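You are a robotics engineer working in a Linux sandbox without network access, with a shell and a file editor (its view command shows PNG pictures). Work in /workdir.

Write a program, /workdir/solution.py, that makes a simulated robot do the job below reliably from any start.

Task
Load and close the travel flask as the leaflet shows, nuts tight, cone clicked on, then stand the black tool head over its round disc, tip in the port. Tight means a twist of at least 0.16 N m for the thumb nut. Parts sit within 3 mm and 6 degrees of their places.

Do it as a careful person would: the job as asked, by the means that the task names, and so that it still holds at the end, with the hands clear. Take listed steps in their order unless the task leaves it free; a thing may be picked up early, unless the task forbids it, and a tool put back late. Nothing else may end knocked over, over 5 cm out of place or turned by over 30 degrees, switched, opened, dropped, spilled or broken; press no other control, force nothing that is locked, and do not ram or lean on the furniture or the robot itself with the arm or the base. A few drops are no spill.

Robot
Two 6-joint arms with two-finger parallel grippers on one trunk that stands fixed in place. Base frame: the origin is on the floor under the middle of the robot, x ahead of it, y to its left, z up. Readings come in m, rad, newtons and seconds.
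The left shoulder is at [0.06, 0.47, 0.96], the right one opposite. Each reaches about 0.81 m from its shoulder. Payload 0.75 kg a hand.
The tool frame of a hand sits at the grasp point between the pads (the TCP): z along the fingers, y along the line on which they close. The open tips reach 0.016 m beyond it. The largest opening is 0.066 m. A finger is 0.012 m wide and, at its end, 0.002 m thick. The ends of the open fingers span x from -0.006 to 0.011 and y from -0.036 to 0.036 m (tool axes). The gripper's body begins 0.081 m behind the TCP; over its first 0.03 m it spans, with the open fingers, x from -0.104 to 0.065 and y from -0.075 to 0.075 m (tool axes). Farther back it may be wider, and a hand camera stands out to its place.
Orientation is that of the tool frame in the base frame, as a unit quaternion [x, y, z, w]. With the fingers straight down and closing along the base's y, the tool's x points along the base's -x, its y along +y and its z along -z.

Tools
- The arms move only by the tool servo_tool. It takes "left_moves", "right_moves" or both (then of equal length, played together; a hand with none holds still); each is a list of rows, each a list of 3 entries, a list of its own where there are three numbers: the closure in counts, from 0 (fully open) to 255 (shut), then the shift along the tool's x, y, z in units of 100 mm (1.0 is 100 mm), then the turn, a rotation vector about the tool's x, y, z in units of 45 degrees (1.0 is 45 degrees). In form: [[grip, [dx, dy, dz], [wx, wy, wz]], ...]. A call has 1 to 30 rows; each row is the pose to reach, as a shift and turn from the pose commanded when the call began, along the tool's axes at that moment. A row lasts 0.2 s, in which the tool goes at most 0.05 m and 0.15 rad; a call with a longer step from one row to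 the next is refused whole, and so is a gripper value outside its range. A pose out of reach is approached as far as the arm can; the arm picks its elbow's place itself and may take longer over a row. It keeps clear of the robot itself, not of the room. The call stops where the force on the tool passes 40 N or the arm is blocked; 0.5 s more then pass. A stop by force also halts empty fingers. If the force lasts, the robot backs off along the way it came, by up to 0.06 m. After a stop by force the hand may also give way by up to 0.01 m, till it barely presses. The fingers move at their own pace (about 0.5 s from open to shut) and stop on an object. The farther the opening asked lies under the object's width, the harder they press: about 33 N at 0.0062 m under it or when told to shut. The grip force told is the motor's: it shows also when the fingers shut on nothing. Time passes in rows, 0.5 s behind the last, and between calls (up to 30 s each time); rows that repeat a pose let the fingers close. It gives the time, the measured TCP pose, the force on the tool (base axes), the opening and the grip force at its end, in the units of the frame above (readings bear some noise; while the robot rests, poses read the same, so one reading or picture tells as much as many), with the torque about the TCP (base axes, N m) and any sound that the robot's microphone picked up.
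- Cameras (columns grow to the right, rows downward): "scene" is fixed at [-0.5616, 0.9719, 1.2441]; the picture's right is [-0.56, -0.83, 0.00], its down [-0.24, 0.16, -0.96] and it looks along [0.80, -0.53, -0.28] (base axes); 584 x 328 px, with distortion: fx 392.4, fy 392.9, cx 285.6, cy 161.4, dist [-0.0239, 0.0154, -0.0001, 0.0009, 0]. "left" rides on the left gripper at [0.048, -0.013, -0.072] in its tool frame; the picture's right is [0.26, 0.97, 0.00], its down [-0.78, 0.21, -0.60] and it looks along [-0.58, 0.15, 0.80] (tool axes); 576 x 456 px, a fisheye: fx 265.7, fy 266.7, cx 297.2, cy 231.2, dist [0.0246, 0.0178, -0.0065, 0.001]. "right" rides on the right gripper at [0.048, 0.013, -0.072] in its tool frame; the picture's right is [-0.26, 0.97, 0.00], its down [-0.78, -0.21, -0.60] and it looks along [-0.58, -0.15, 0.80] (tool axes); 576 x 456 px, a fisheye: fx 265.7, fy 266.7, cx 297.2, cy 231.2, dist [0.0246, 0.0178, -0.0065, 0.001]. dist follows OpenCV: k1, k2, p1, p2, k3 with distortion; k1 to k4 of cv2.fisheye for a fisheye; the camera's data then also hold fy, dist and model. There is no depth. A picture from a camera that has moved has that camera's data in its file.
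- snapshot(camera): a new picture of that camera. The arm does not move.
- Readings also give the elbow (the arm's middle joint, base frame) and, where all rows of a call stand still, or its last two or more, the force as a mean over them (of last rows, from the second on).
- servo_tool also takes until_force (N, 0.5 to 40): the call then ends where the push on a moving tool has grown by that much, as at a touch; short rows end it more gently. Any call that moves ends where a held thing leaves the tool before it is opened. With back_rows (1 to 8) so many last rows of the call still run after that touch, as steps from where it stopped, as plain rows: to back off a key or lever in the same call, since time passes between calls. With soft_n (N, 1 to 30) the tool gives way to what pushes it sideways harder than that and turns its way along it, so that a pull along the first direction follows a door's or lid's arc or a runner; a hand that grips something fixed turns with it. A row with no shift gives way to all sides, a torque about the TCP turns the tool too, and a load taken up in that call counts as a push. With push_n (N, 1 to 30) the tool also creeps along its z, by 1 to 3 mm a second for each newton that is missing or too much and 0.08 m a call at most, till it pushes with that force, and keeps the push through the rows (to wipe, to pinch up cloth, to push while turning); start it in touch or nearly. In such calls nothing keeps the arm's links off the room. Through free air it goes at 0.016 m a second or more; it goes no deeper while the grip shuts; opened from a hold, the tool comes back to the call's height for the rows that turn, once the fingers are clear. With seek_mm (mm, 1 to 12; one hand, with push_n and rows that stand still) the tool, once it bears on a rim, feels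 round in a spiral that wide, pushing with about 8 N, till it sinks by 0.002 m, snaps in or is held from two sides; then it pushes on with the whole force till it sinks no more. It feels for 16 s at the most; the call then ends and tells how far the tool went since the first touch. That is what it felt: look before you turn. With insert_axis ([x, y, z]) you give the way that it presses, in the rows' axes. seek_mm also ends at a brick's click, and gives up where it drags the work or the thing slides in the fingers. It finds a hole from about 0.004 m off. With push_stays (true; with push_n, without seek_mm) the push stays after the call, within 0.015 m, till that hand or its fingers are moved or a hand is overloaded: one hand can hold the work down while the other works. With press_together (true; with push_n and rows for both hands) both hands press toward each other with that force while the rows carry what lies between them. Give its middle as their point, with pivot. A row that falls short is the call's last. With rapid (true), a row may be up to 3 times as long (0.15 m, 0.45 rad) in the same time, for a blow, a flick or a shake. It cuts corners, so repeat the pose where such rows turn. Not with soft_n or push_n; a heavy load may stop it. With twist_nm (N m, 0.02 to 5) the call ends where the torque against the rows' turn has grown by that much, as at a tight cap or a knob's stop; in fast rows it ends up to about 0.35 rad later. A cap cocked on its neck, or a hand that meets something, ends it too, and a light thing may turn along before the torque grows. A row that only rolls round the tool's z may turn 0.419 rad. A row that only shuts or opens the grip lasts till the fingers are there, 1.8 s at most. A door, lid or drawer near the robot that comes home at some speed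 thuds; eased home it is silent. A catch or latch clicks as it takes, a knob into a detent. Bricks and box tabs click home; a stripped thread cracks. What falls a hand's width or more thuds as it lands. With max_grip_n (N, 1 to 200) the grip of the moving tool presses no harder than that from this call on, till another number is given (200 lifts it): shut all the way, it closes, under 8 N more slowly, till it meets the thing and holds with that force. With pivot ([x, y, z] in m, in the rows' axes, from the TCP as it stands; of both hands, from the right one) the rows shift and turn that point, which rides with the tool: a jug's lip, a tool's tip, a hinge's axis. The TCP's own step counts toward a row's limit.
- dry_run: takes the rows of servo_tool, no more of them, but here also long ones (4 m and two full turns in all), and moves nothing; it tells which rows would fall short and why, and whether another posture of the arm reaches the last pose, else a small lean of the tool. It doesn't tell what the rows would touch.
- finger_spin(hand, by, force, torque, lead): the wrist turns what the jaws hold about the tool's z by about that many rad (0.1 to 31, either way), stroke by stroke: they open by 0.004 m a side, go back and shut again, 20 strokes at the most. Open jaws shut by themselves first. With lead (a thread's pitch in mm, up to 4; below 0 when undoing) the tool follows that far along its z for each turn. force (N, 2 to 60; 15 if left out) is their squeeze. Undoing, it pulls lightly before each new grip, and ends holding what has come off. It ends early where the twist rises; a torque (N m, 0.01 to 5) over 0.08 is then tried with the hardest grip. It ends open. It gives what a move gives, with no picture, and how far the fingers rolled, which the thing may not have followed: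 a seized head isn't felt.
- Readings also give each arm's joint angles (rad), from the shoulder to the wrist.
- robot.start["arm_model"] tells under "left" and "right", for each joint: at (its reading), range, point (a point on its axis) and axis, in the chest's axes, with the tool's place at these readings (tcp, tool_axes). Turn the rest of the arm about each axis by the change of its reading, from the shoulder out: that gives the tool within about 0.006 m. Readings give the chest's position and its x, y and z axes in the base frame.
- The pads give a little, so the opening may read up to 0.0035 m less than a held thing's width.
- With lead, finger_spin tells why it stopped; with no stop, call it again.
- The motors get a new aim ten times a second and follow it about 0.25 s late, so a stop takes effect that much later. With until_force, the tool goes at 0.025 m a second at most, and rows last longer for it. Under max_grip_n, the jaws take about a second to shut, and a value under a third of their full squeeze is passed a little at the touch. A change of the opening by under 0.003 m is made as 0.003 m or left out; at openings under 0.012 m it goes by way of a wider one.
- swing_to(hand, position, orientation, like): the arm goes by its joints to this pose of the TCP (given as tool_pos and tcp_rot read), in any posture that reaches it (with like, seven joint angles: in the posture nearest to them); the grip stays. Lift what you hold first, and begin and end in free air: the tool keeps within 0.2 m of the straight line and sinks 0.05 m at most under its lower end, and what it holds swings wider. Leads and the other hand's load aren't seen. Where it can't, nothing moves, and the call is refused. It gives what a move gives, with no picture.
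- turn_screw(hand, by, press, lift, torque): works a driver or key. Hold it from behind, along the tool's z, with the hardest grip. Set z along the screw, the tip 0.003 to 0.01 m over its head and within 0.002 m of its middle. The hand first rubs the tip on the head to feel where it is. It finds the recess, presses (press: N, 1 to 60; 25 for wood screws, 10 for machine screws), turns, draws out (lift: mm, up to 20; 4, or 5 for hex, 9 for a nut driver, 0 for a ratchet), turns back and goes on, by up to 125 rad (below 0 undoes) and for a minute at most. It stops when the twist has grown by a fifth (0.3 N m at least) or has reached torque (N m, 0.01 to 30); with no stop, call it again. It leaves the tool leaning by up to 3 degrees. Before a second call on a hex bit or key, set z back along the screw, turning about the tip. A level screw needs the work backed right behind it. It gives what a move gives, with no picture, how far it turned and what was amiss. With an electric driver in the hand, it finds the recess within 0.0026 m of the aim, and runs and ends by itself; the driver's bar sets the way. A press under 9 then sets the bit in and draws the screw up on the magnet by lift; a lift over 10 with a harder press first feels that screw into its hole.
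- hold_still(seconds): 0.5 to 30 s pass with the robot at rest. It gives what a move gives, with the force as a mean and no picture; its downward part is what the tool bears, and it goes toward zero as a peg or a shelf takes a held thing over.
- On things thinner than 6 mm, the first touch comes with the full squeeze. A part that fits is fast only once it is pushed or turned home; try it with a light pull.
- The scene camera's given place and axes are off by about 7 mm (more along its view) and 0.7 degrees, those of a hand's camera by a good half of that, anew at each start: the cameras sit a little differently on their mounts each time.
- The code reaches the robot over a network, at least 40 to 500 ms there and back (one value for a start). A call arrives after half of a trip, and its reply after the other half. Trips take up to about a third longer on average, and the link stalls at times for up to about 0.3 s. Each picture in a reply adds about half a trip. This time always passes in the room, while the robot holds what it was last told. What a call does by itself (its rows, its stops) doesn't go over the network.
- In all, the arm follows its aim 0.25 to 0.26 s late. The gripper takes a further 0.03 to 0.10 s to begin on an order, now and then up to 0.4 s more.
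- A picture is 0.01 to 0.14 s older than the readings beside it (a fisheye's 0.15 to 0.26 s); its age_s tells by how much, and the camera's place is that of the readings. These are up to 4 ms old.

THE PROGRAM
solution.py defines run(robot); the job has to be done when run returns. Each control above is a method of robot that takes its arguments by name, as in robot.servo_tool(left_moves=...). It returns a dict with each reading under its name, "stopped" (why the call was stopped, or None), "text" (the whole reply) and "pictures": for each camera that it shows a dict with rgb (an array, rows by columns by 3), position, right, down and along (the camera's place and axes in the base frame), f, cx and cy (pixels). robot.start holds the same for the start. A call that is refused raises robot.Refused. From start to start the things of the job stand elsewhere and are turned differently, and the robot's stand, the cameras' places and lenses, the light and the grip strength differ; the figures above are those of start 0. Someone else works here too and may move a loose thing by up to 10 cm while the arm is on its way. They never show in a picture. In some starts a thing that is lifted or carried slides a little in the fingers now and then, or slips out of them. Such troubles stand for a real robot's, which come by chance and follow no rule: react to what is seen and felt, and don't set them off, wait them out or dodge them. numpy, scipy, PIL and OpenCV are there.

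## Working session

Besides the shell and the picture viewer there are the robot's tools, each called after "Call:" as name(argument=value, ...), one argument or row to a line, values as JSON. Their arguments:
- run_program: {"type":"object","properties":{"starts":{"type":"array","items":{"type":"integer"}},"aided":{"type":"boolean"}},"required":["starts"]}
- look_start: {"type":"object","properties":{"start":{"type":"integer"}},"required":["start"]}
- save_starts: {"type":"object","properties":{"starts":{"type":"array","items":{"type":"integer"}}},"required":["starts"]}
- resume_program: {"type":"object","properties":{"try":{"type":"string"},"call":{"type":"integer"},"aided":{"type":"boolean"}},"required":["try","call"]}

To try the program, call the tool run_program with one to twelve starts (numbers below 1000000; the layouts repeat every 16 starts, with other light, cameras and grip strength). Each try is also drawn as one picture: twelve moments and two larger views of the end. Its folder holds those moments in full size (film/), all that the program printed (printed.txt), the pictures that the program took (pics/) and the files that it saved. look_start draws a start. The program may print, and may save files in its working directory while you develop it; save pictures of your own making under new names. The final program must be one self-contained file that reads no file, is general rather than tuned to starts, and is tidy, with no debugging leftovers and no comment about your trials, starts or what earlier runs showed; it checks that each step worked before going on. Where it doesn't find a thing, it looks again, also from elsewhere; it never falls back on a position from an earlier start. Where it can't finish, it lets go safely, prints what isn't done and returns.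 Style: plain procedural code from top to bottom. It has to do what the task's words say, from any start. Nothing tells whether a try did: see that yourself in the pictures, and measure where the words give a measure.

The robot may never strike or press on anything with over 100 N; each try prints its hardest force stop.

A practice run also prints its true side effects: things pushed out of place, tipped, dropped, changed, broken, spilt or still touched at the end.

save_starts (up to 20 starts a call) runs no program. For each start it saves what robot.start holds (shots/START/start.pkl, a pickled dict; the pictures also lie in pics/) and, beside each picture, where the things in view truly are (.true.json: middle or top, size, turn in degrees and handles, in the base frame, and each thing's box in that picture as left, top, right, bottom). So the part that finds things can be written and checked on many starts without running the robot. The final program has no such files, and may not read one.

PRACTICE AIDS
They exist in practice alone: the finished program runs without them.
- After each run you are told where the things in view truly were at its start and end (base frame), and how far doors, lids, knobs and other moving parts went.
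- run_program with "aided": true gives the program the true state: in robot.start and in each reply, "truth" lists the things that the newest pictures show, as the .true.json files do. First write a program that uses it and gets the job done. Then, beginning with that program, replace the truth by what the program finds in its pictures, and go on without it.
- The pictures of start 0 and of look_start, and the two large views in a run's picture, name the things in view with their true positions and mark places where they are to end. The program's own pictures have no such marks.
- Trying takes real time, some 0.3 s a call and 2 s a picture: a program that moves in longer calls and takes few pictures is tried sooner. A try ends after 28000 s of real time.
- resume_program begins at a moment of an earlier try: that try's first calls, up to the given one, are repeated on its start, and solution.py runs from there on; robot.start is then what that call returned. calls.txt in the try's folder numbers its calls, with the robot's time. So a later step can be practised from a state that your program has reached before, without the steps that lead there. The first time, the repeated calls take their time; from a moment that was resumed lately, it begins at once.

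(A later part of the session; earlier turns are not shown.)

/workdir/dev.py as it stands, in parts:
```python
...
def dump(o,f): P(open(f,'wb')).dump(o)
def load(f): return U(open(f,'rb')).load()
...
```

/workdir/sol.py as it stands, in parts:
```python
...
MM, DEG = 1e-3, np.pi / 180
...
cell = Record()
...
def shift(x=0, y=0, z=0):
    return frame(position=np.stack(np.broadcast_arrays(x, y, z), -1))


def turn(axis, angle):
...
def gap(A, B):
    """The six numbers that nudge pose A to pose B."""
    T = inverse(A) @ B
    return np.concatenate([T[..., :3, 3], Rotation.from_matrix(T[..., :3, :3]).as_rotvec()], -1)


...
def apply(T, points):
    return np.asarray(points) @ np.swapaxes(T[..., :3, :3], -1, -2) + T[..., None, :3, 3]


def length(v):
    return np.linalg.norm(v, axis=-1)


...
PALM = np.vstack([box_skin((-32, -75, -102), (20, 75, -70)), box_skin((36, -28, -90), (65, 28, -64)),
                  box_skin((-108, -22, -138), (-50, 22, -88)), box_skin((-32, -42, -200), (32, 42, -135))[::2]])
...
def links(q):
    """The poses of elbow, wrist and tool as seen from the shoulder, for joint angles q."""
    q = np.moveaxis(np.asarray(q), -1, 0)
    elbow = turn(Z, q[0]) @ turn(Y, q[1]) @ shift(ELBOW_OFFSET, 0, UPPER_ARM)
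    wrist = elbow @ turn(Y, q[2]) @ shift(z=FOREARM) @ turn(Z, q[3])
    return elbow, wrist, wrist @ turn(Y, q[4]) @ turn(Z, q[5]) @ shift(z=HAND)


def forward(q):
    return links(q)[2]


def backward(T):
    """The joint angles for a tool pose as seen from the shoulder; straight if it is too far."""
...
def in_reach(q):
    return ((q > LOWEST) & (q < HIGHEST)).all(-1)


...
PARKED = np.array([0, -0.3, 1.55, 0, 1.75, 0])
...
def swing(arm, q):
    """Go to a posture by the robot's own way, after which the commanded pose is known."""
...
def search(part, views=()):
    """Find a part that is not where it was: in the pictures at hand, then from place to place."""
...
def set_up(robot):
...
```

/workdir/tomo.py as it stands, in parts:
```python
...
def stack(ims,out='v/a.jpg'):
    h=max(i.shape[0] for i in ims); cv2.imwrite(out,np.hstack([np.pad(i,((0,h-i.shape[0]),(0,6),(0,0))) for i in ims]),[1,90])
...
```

View /workdir/v/a.jpg

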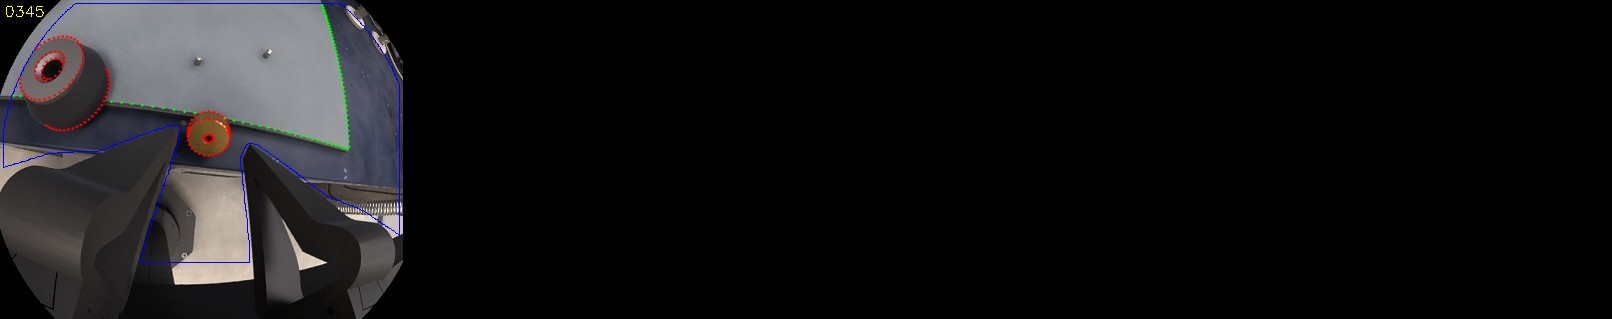

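```bash
cd /workdir && cp exp.py exp_all.py && cat > exp.py <<'EOF'
from dev import *
def run(robot):
    set_up(robot); rng=np.random.default_rng(1); out=[]
    for arm in cell.arms:
        swing(arm,backward(shift(*([.33,.12*arm.side,1.0]-arm.shoulder))@turn(Y,172*DEG)))
        n=0
        while n<170:
            T=shift(rng.uniform(.26,.36),rng.uniform(-.3,.2),rng.uniform(.805,.88))@turn(Z,rng.uniform(-90,90)*DEG)@turn(Y,np.pi-rng.uniform(25,85)*DEG)@turn(Z,rng.choice([0,np.pi])+rng.normal()*.4)
            q=backward(shift(*-arm.shoulder)@T)
            if not in_reach(q): continue
            w=(T@shift(z=-.17))[:3,3]
            if not(.12<w[0]<.27 and w[2]<.99): continue
            n+=1; st=gap(forward(arm.aim),forward(q))/np.repeat([.1,45*DEG],3)
            try: t=robot.r.dry_run(**{arm.name+'_moves':[[0,st[:3].tolist(),st[3:].tolist()]]})['text']
            except robot.Refused as e: t='REF '+str(e)
            out.append((arm.name,q,T,t)); pickle.dump(out,open('probe.pkl','wb'))
        swing(arm,PARKED)
EOF
```

```text
(no output)
```

Call:
run_program(
  starts=[0],
  aided=true,
)

```text
start 0: the program ran to its end; ended at 25 s after 344 calls; force stops 0; side effects: none; picture: runs/025_start0/film.png
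truly, at the start (base frame, m): orange mini puck middle [0.44, -0.128, 0.83], turned -180.0 degrees; purple mini puck middle [0.51, -0.209, 0.828], turned 44.0 degrees; teal mini puck middle [0.337, -0.16, 0.83], turned -90.0 degrees; small ring lid middle [0.415, 0.405, 0.814], turned -90.0 degrees; small round disc middle [0.46, -0.005, 0.818], turned -90.0 degrees; tool head middle [0.605, -0.004, 0.825], turned 147.0 degrees; thumb nut middle [0.292, -0.094, 0.812], turned 88.0 degrees; thumb nut middle [0.498, -0.115, 0.815], turned -50.0 degrees; port cone middle [0.347, 0.025, 0.821], turned -90.0 degrees; travel flask middle [0.415, 0.18, 0.864], turned -90.0 degrees; flask board middle [0.415, 0.155, 0.808], turned -90.0 degrees; yellow cable tag middle [0.381, -0.548, 0.825], turned to 0.0 degrees (shut -70.0, open 70.0); small spot lamp middle [0.598, -0.515, 0.943], turned -90.0 degrees
truly, at the end (base frame, m): orange mini puck middle [0.44, -0.128, 0.83], turned -180.0 degrees; purple mini puck middle [0.51, -0.209, 0.828], turned 44.0 degrees; teal mini puck middle [0.337, -0.16, 0.83], turned -90.0 degrees; small ring lid middle [0.415, 0.405, 0.814], turned -90.0 degrees; small round disc middle [0.46, -0.005, 0.818], turned -90.0 degrees; tool head middle [0.605, -0.004, 0.825], turned 147.0 degrees; thumb nut middle [0.292, -0.094, 0.812], turned 88.0 degrees; thumb nut middle [0.498, -0.115, 0.815], turned -50.0 degrees; port cone middle [0.347, 0.025, 0.821], turned -90.0 degrees; right shutter lamp middle [0.549, -0.376, 0.885], turned -90.0 degrees; small spot lamp middle [0.598, -0.515, 0.943], turned -90.0 degrees; yellow cable tag middle [0.381, -0.548, 0.825], turned to 0.0 degrees (shut -70.0, open 70.0); x-ray lamp middle [0.564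, -0.3, 0.885], turned -90.0 degrees; right mirror knob middle [0.695, -0.453, 1.033], turned to 40.0 degrees (shut -150.0, open 150.0); flask leaflet middle [0.434, 0.759, 0.933], turned -91.0 degrees; travel flask middle [0.415, 0.18, 0.864], turned -90.0 degrees
truly, parts that move: yellow cable tag turns from -70 (shut) to 70 (open) degrees: 0 at the start, 0 to 0 on the way, 0 at the end; scan button slides from 0 (shut) to 3 (open) mm: -0 at the start, -0 to -0 on the way, -0 at the end; right shutter button slides from 0 (shut) to 3 (open) mm: -0 at the start, -0 to -0 on the way, -0 at the end; right mirror knob turns from -150 (shut) to 150 (open) degrees: 40 at the start, 40 to 40 on the way, 40 at the end
calls 4 clock 25.2 cpu 1
```

```bash
cd /workdir && cp exp_all.py exp.py; python3 - <<'EOF'
import pickle,re,collections
o=pickle.load(open('runs/025_start0/probe.pkl','rb'))
c=collections.Counter(re.sub(r'[-0-9.]+','#',t)[:260] for *_,t in o)
for k,v in c.most_common(8): print(v,k)
EOF
```

```text
214 every row is in reach
27 left hand would fall short: row # (row #: the arm would meet the robot's body; short by # m and # rad; no clear posture reaches the last pose from here; it does with the tool turned by [#, #, #] rad about the base axes)
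24 right hand would fall short: row # (row #: the arm would meet the robot's body; short by # m and # rad; no clear posture reaches the last pose from here; it does with the tool turned by [#, #, #] rad about the base axes)
19 left hand would fall short: row # (row #: joint # at its end (# is at the shoulder); short by # m and # rad; another posture of the arm reaches the last pose)
18 right hand would fall short: row # (row #: joint # at its end (# is at the shoulder); short by # m and # rad; another posture of the arm reaches the last pose)
17 left hand would fall short: row # (row #: joint # at its end (# is at the shoulder); short by # m and # rad; no clear posture reaches the last pose from here; it does with the tool turned by [#, #, #] rad about the base axes)
7 right hand would fall short: row # (row #: joint # at its end (# is at the shoulder); short by # m and # rad; no clear posture reaches the last pose from here; it does with the tool turned by [#, #, #] rad about the base axes)
3 left hand would fall short: row # (row #: the arm would meet the robot's body; short by # m and # rad; no clear posture reaches the last pose from here)
```

```bash
cd /workdir && cat > f3.py <<'EOF'
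from dev import *
import re,collections
o=pickle.load(open('runs/025_start0/probe.pkl','rb'))
print(collections.Counter(re.search(r'joint (\d)',t).group(1) for *_,t in o if 'joint' in t))
for n,q,T,t in [x for x in o if 'joint' in x[3]][:6]: print(n,np.round(q,2).tolist(),t[30:120])
K=[(n,q,T,'body' in t) for n,q,T,t in o if 'body' in t or 'every row' in t]
y=np.array([k[3] for k in K]); T=np.array([k[2] for k in K]); q=np.array([k[1] for k in K])
sh=np.array([[.06,.47*(1 if k[0]=='left' else -1),.96] for k in K]); el,wr,_=links(q); el=el[:,:3,3]+sh; wr=wr[:,:3,3]+sh
fore=wr[:,None]+(el-wr)[:,None]*np.linspace(0,.8,9)[:,None]
def boxd(p,x1,z0,z1): return length(np.maximum(np.stack([p[...,0]-x1,np.maximum(z0-p[...,2],p[...,2]-z1)],-1),0))+np.minimum(np.maximum(p[...,0]-x1,np.maximum(z0-p[...,2],p[...,2]-z1)),0)
P=apply(T,PALM); res=[]
for x1 in np.arange(.10,.22,.005):
  for z1 in np.arange(.86,.94,.005):
    for z0 in (.5,.8,.84,.86):
        d=boxd(P,x1,z0,z1).min(1); 
        hi=d[y].max(); res.append(((d[~y]<hi).sum(),x1,z0,z1,hi))
res.sort()
for r in res[:6]: print(np.round(r,3).tolist())
_,x1,z0,z1,hi=res[0]; d=boxd(P,x1,z0,z1); dm=d.min(1)
for i in np.argsort(dm):
    if hi-.02<dm[i]<hi+.006: print(int(y[i]),round(dm[i]*1e3),PALM[d[i].argmin()]*1e3,P[i,d[i].argmin()]*1e3)
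EOF
python3 f3.py | sed 's/  */ /g' | head -60
```

```text
Counter({'6': 63, '5': 1})
left [-1.35, 0.78, 1.51, 1.43, 0.46, 1.26] w 1 (row 1: joint 6 at its end (1 is at the shoulder); short by 0.089 m and 0.733 rad; no 
left [-1.24, 0.8, 1.36, 0.65, 0.34, 1.96] w 1 (row 1: joint 6 at its end (1 is at the shoulder); short by 0.064 m and 0.541 rad; no 
left [-1.4, 1.07, 0.72, 0.68, 1.52, 1.69] w 1 (row 1: joint 6 at its end (1 is at the shoulder); short by 0.127 m and 1.518 rad; ano
left [-1.28, 1.09, 0.59, 0.55, 1.04, 1.91] w 1 (row 1: joint 6 at its end (1 is at the shoulder); short by 0.111 m and 1.03 rad; anot
left [-1.35, 1.06, 0.75, 0.48, 1.17, 2.35] w 1 (row 1: joint 6 at its end (1 is at the shoulder); short by 0.099 m and 0.768 rad; ano
left [-1.41, 0.69, 2.14, 1.47, 1.5, 0.62] w 1 (row 1: joint 6 at its end (1 is at the shoulder); short by 0.109 m and 1.85 rad; no c
[15.0, 0.19, 0.8, 0.86, -0.019]
[15.0, 0.195, 0.8, 0.865, -0.024]
[16.0, 0.19, 0.5, 0.86, -0.019]
[16.0, 0.195, 0.5, 0.865, -0.024]
[16.0, 0.2, 0.5, 0.87, -0.029]
[16.0, 0.205, 0.5, 0.875, -0.034]
1 -30 [-108. -22. -104.7] [128.3 15.1 830. ]
1 -30 [-108. 7.3 -104.7] [ 134.8 -211.9 829.9]
0 -30 [-108. -7.3 -88. ] [126.7 -29.4 829.9]
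1 -30 [ -88.7 -22. -121.3] [158.7 28.9 830.1]
1 -30 [ -50. 22. -121.3] [156.5 20.5 829.8]
1 -30 [-108. 7.3 -104.7] [153.4 -16.4 829.7]
1 -30 [ 20. -75. -102.] [154.2 127.3 830.3]
1 -30 [ 32. -42. -200.] [ 153.7 -103.5 829.6]
1 -30 [ 20. -75. -86.] [158.8 2.6 829.6]
1 -30 [ -32. 0. -200.] [111.6 54.2 829.5]
1 -29 [-108. 22. -121.3] [ 109.4 -171.4 829.4]
1 -29 [-108. 22. -138.] [124. -13.7 829.3]
1 -29 [ -88.7 -7.3 -138. ] [108.1 -12.1 829.3]
1 -29 [ 65. -28. -90.] [160.2 -31.5 830.8]
1 -29 [ -69.3 -7.3 -138. ] [156.4 8.8 829.1]
1 -29 [ 65. 28. -77.] [158.6 106. 830.9]
1 -29 [ 32. -42. -200.] [121.1 -70.1 830.9]
1 -29 [ -69.3 -7.3 -138. ] [158. -4.3 829.1]
1 -29 [-108. -7.3 -138. ] [112.2 -47.5 831. ]
1 -29 [-108. -22. -138.] [149.9 -11.1 831.1]
1 -29 [ 10.7 -42. -200. ] [ 87.7 -42.2 831.1]
1 -29 [ -88.7 22. -138. ] [113.2 71.2 828.8]
1 -29 [ 10.7 42. -156.7] [145.6 93.3 831.2]
1 -29 [ 32. -42. -200.] [110.8 14.2 828.7]
0 -29 [-108. -22. -88.] [143.6 126.1 831.4]
1 -29 [-108. 22. -121.3] [ 114. -112.6 828.5]
1 -29 [ -69.3 -22. -138. ] [161.2 -14. 831.5]
1 -28 [ -32. 42. -200.] [ 76.6 -11.4 831.8]
1 -28 [ -69.3 7.3 -138. ] [144.6 61.6 831.8]
1 -28 [ -88.7 22. -138. ] [ 146.3 -131.1 828. ]
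1 -28 [ 32. 42. -200.] [159.7 36.4 827.9]
1 -28 [ -32. -42. -156.7] [157.7 72.7 832.2]
1 -28 [ -32. -42. -156.7] [144.2 -15.2 827.8]
1 -28 [ -10.7 42. -200. ] [155.1 24.3 827.7]
1 -27 [ -10.7 42. -200. ] [111.1 -63.1 827.5]
1 -27 [ -88.7 7.3 -138. ] [155.6 48.5 832.6]
1 -27 [ -69.3 22. -138. ] [151.3 -74.6 832.6]
1 -27 [ -32. -42. -156.7] [155.5 36.1 832.6]
1 -27 [ 65. -28. -90.] [ 156.9 -326.2 832.8]
1 -27 [-108. -22. -138.] [141.1 42.4 832.8]
1 -27 [-108. 22. -121.3] [104.2 -75. 832.8]
1 -27 [-108. 7.3 -121.3] [162.9 -10.7 831.5]
1 -27 [ 20. 75. -86.] [153.6 78.3 833.2]
1 -27 [ 32. -42. -156.7] [154.6 -55.5 833.3]
1 -26 [ -50. -22. -104.7] [163.5 138. 831.2]
1 -26 [ 2.7 -75. -102. ] [ 163.7 -116.7 831. ]
1 -26 [ 65. -28. -90.] [156.7 141.4 834.1]
```

```bash
cd /workdir && ls && wc -l src/*.py
```

```text
L
S
T_005_start12.pkl
T_005_start9.pkl
__pycache__
ba.py
ba_cams.pkl
build.py
dev.py
ed.py
exp.py
exp_all.py
exp_cal.py
exp_fric.py
f1.py
f2.py
f3.py
geo.py
kin.py
m1.pkl
m1.py
m10.py
m11.py
m12.py
m13.py
m2.py
m3.py
m4.py
m5.py
m6.py
m7.py
m8.py
m9.py
meas.py
mont.py
pics
plot.py
runs
shots
show.py
sol.py
solution.py
src
start0
t1.py
t10.py
t2.py
t3.py
t4.py
t5.py
t6.py
t7.py
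t8.py
t9.py
tomo.py
v
  119 src/a_geometry.py
  156 src/b_shapes.py
  115 src/c_arm.py
  226 src/d_vision.py
  146 src/e_parts.py
  146 src/f_plan.py
  154 src/g_motion.py
  167 src/h_looking.py
  151 src/i_handling.py
  115 src/j_nuts.py
  109 src/k_job.py
 1604 total
```

```bash
cd /workdir && cat src/a_geometry.py src/b_shapes.py
```

```text
"""Load and close the travel flask, then stand the tool head in its port.

All poses are 4 x 4 matrices in the frame of the work: its origin lies on the top of the
board under the middle of the flask, x points away from the robot and z up. Each hand
finds its own place in that frame from the edges of board and flask in its pictures.
"""
from types import SimpleNamespace as Record

import cv2
import numpy as np
from scipy.spatial.transform import Rotation

MM, DEG = 1e-3, np.pi / 180
X, Y, Z = 0, 1, 2
UP = np.array([0.0, 0.0, 1.0])

cell = Record()


def note(*words):
    pass


class Trouble(Exception):
    """A step cannot be done."""


class Lost(Exception):
    """A part has slipped out of the fingers."""


# ---------------------------------------------------------------- geometry

def frame(rotation=np.eye(3), position=(0, 0, 0)):
    rotation, position = np.asarray(rotation, float), np.asarray(position, float)
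    T = np.zeros(np.broadcast_shapes(rotation.shape[:-2], position.shape[:-1]) + (4, 4))
    T[..., :3, :3], T[..., :3, 3], T[..., 3, 3] = rotation, position, 1
    return T


def shift(x=0, y=0, z=0):
    return frame(position=np.stack(np.broadcast_arrays(x, y, z), -1))


def turn(axis, angle):
    i, j = (axis + 1) % 3, (axis + 2) % 3
    T = frame(position=np.zeros(np.shape(angle) + (3,)))
    T[..., i, i] = T[..., j, j] = np.cos(angle)
    T[..., j, i] = np.sin(angle)
    T[..., i, j] = -T[..., j, i]
    return T


def nudge(step):
    """The pose change for a shift and a rotation vector, six numbers in all."""
    step = np.array(step, float)
    return frame(Rotation.from_rotvec(step[..., 3:]).as_matrix(), step[..., :3])


def gap(A, B):
    """The six numbers that nudge pose A to pose B."""
    T = inverse(A) @ B
    return np.concatenate([T[..., :3, 3], Rotation.from_matrix(T[..., :3, :3]).as_rotvec()], -1)


def inverse(T):
    back = np.swapaxes(T[..., :3, :3], -1, -2)
    return frame(back, -(back @ T[..., :3, 3:])[..., 0])


def apply(T, points):
    return np.asarray(points) @ np.swapaxes(T[..., :3, :3], -1, -2) + T[..., None, :3, 3]


def length(v):
    return np.linalg.norm(v, axis=-1)


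def unit(v):
    return v / (length(v)[..., None] + 1e-12)


def lean(T):
    """The angle between a pose's z axis and the vertical."""
    return np.arccos(np.clip(T[..., 2, 2], -1, 1))


def tipped(T, axis):
    """Pose T turned about its origin, the shortest way, till its z runs along the axis."""
    about = np.cross(T[:3, 2], axis)
    angle = np.arctan2(length(about), T[:3, 2] @ axis)
    return frame(Rotation.from_rotvec(unit(about) * angle).as_matrix() @ T[:3, :3], T[:3, 3])


def between(A, B, share):
    """Poses on the straight way from A to B."""
    return A @ nudge(np.multiply.outer(share, gap(A, B)))


def circle(radius, z, count, x=0, y=0):
    """Points on a level circle, each with its tangent."""
    a = np.arange(count) * 2 * np.pi / count
    return np.c_[x + radius * np.cos(a), y + radius * np.sin(a), z + 0 * a, -np.sin(a), np.cos(a), 0 * a]


def line(start, end, count):
    """Points on a straight line, each with its tangent."""
    start, end = np.array(start, float), np.array(end, float)
    share = (np.arange(count)[:, None] + 0.5) / count
    return np.c_[start + (end - start) * share, np.tile(unit(end - start), (count, 1))]


def apply_to_curve(T, curve):
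    return np.c_[apply(T, curve[:, :3]), curve[:, 3:] @ T[:3, :3].T]


def spread(shifts, turns):
    """A pose covariance from standard deviations in mm and degrees."""
    return np.diag(np.r_[np.ones(3) * shifts * MM, np.ones(3) * turns * DEG] ** 2)
# ---------------------------------------------------------------- shapes of the things

CELL_SIZE, HALO = 0.5 * MM, 60 * MM
BENCH, FLANGE, FLOOR, STUD_TOP, STUD_OFFSET = -8 * MM, 88 * MM, 36 * MM, 112 * MM, 83.1 * MM
LID_TOP, RECESS, DISC_TOP = 12 * MM, 6 * MM, 8 * MM
RING_OFFSET = 36 * MM
BOARD = np.array([[-108.6, -379.1], [108.6, 328.5]]) * MM
BENCH_TOP = np.array([[-150, -560], [250, 350]]) * MM

# Boxes that the hands stay out of: bench, board, console, leaflet stand, lamps, dewar, pegs.
FURNITURE = np.array([
    [[-152, -1200, -300], [900, 900, -8]],
    [[-110, -380, -9], [110, 330, 0]],
    [[255, -700, -9], [900, 900, 190]],
    [[-152, 365, -9], [900, 900, 190]],
    [[152, -440, -9], [255, -368, 170]],
    [[100, -600, -9], [255, -448, 170]],
    [[-200, -1200, -9], [900, -640, 190]],
    [[-51, -280, -1], [-45, -274, 8]],
    [[-75, -228, -1], [-69, -222, 8]],
]) * MM


def solid(profile, rims, sides):
    """A turned body from its (radius, height) profile in mm.

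    rims and sides name the corners and stretches of the profile that show as edges.
    """
    profile = np.array(profile, float) * MM
    radius, height = profile.max(0)
    filled = np.zeros((round((height + 2 * HALO) / CELL_SIZE), round((radius + HALO) / CELL_SIZE)), np.uint8)
    cv2.fillPoly(filled, [np.round((profile + [0, HALO]) / CELL_SIZE * 16).astype(np.int32)], 1, shift=4)
    outside, inside = (cv2.distanceTransform(image, cv2.DIST_L2, 5) for image in (1 - filled, filled))
    field = np.where(filled, 1 - inside, outside) * CELL_SIZE
    skin = []
    for a, b in zip(profile, np.roll(profile, -1, 0)):
        for r, z in np.linspace(a, b, int(length(b - a) / (14 * MM)) + 1, endpoint=False):
            skin.append(circle(r, z, int(np.clip(r / (0.9 * MM), 1, 32)))[:, :3])
    return Record(profile=profile, rims=rims, sides=sides, radius=radius, height=height, field=field,
                  skin=np.vstack(skin), middle=shift(z=height / 2), size=np.hypot(radius, height / 2),
                  holes=np.zeros((0, 6)), bare=None)


PUCK = solid([(0, 0), (24.5, 0), (24.8, 1.5), (24.75, 16.1), (6.1, 16.1), (6.1, 44.1), (0, 44.1)], [2, 3, 5], [2, 4])
NUT = solid([(2.6, 0), (7, 0), (7, 5.3), (12, 5.3), (11.8, 15.3), (2.6, 15.3)], [0, 1, 3, 4, 5], [1, 3])
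CONE = solid([(13, 0), (26.5, 0), (26.9, 0.6), (26.9, 3), (18.8, 27.6), (8.7, 27.8), (6.2, 25), (6.2, 12), (13, 12)],
             [2, 4, 5, 6], [3])
DISC = solid([(7.1, 0), (55, 0), (55, 8.2), (13, 8.2), (13, 19.7), (7.1, 19.8)], [2, 4, 5], [3])
LID = solid([(48, 0), (96.5, 0), (96.5, 11), (96.1, 11.7), (58.5, 12), (56.5, 10), (56.5, 6.2), (47.8, 6.2)],
            [0, 3, 7], [])
LID.holes = np.vstack([circle(2.55 * MM, LID_TOP, 16, y=y) for y in (-STUD_OFFSET, STUD_OFFSET)])
# Circles within which a part does not show its colour.
CONE.bare, LID.bare = (18.8 * MM, 27.6 * MM), (48 * MM, RECESS)
TOOL = solid([(0, 0), (4.8, 0), (4.8, 45), (15, 45), (15, 138), (20, 138), (20, 152), (28.2, 152),
              (28.2, 185), (0, 185)], [1, 3, 5, 7, 8], [1, 3, 5, 7])
FLASK = solid([(0, 0), (80, 0), (80, 50), (98, 50), (98, 87), (96.8, 88.2), (68.4, 88.4), (68, 87), (68, 36),
               (0, 36)], [], [])
STUD = solid([(0, 0), (2.5, 0), (2.5, 24), (0, 24)], [], [])

# How a loose part may lie: lean in degrees, in how many directions, and the odds of it.
PUCK.postures = [(0, 1, 1), (18, 6, 0.85), (90, 10, 0.5), (122, 10, 0.5)]
NUT.postures = [(0, 1, 1), (45, 8, 0.7), (90, 8, 0.7), (180, 1, 0.6), (135, 8, 0.4)]
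CONE.postures = [(0, 1, 1), (16, 6, 0.7), (180, 1, 0.5), (108, 10, 0.4)]
DISC.postures = LID.postures = [(0, 1, 1)]
TOOL.postures = [(83, 48, 1)]
for shape_, tries_, wobble_, weight_ in ((PUCK, 12, 8, .8), (NUT, 40, 12, .3), (CONE, 14, 7, .5), (DISC, 3, 3, 1.1), (LID, 3, 2, 2.8), (TOOL, 10, 3, 2)):
    shape_.tries, shape_.wobble, shape_.weight = tries_, wobble_, weight_
for shape_ in (PUCK, NUT, CONE, DISC):
    shape_.play = (1.2, 0.5, 0.6), (0.7, 3, 0.1)
LID.play, TOOL.play = ((1.5, 1.5, 0.5), (0.4, 0.4, 1.5)), ((2, 1, 2), (4, 6, 0.1))
RING = solid([(25.4, 0), (29, 0), (29, 7.2), (25.4, 7.2)], [2, 3], [])
PEGS = [(solid([(0, 0), (2.5, 0), (2.5, 8), (0, 8)], [], []), shift(x * MM, y * MM)) for x, y in ((-48, -277), (-72, -225))]
FIXTURES = [(FLASK, np.eye(4)), (STUD, shift(0, -STUD_OFFSET, FLANGE)), (STUD, shift(0, STUD_OFFSET, FLANGE))]


def distance(shape, T, points):
    """How far points lie outside a body at pose T; 0 or less within it."""
    local = (points - T[:3, 3]) @ T[:3, :3]
    rows = np.clip((local[..., 2] + HALO) / CELL_SIZE + 0.5, 0, shape.field.shape[0] - 1)
    columns = np.minimum(np.hypot(local[..., 0], local[..., 1]) / CELL_SIZE + 0.5, shape.field.shape[1] - 1)
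    return shape.field[rows.astype(int), columns.astype(int)]


def screened(shape, T, eye, points):
    """Which points a body at pose T hides from the eye."""
    way = unit(eye - points)
    to_middle = (T @ shape.middle)[:3, 3] - points
    along = (to_middle * way).sum(1)
    half = np.sqrt(np.maximum(shape.size ** 2 - (to_middle ** 2).sum(1) + along ** 2, 0))
    near, far = np.maximum(along - half, 0.7 * MM), np.minimum(along + half, length(eye - points))
    hidden = far > near
    depth = near[hidden, None] + (far - near)[hidden, None] * np.linspace(0, 1, 60) ** 1.5
    hidden[hidden] = (distance(shape, T, points[hidden, None] + way[hidden, None] * depth[..., None]) < 0).any(1)
    return hidden


def outline(shape, T, eye):
    """The edges of a body at pose T that face the eye, as points with tangents."""
    local = apply(inverse(T), [eye])[0]
    curves = [shape.holes]
    for r, z in shape.profile[shape.rims]:
        curves.append(circle(r, z, int(np.clip(r / (0.45 * MM), 14, 90))))
    for i in shape.sides:
        (r0, z0), (r1, z1) = shape.profile[i:i + 2]
        cosine = (r0 + (local[2] - z0) * (r1 - r0) / (z1 - z0)) / (length(local[:2]) + 1e-9)
        if abs(cosine) < 0.93:
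            for a in np.arctan2(local[1], local[0]) + np.arccos(cosine) * np.array([-1, 1]):
                curves.append(line((r0 * np.cos(a), r0 * np.sin(a), z0), (r1 * np.cos(a), r1 * np.sin(a), z1),
                                   int(3 + abs(z1 - z0) / (4 * MM))))
    curve = apply_to_curve(T, np.vstack(curves))
    return curve[~screened(shape, T, eye, curve[:, :3])]


def ground(points):
    """The height of the board or the bench under points."""
    on_board = ((points[..., :2] > BOARD[0]) & (points[..., :2] < BOARD[1])).all(-1)
    return np.where(on_board, 0, BENCH)


# A finger in cross sections, in mm: z, its span in x, and its span outward from the grip.
# FINGER has some room to spare, FINGER_SEEN is what the camera sees of it.
FINGER = np.array([(16, -4, 9, 0, 2.5), (10, -6, 11, 0, 4.5), (3, -9, 12, 0, 8), (-5, -12, 14, 0, 11),
                   (-14, -15, 16, 0, 15), (-25, -19, 19, 0, 20), (-37, -23, 23, 0, 24), (-50, -27, 27, 0, 27),
                   (-68, -22, 22, 0, 30)]) * MM
FINGER_SEEN = np.array([(16, -1.4, 7, 0, 2.3), (14, -2.3, 8.5, 0.1, 3.2), (-5, -9.2, 12.4, 2, 11.3),
                        (-25, -16.4, 16.4, 4, 19.8), (-37, -20.8, 22.5, 5.1, 27), (-50, -26, 27, 6.4, 31),
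                        (-68, -24, 22, 7, 45)]) * MM
PAD_MIDDLE, FINGER_TIP, FULL_OPENING = 2.5 * MM, 16 * MM, 66 * MM


def box_skin(low, high):
    """Points on the faces of a box given in mm."""
    counts = [int((b - a) / 22) + 2 for a, b in zip(low, high)]
    grid = np.stack(np.meshgrid(*map(np.linspace, low, high, counts)), -1).reshape(-1, 3)
    return grid[((grid == low) | (grid == high)).any(1)] * MM


# The gripper's rail, its two cameras and the wrist.
PALM = np.vstack([box_skin((-32, -75, -102), (20, 75, -70)), box_skin((36, -28, -90), (65, 28, -64)),
                  box_skin((-108, -22, -138), (-50, 22, -88)), box_skin((-32, -42, -200), (32, 42, -135))[::2]])


def finger_points(opening, sections=FINGER):
    """Points round the cross sections of both fingers: finger, section, point, xyz."""
    z, low, high, inner, outer = sections.T[..., None]
    across, out = np.array([[0, 0.5, 1, 1, 0.5, 0], [0, 0, 0, 1, 1, 1]])
    one = np.stack(np.broadcast_arrays(low + (high - low) * across, opening / 2 + inner + (outer - inner) * out, z), -1)
    return np.stack([one, one * [1, -1, 1]])


def finger_edges(opening):
    """The edges of the fingers that their hand's camera sees."""
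    one = np.vstack([line((8.25, 2.72, 15), (16.41, 19.68, -25), 20), line((-21.72, 5.47, -40), (-2.32, 0.16, 14), 30),
                     line((-1.2, -0.1, 16), (6.2, -0.05, 16), 6)])
    one[:, :3] = one[:, :3] * MM + [0, opening / 2, 0]
    return np.vstack([one, one * [1, -1, 1, -1, 1, -1]])
```

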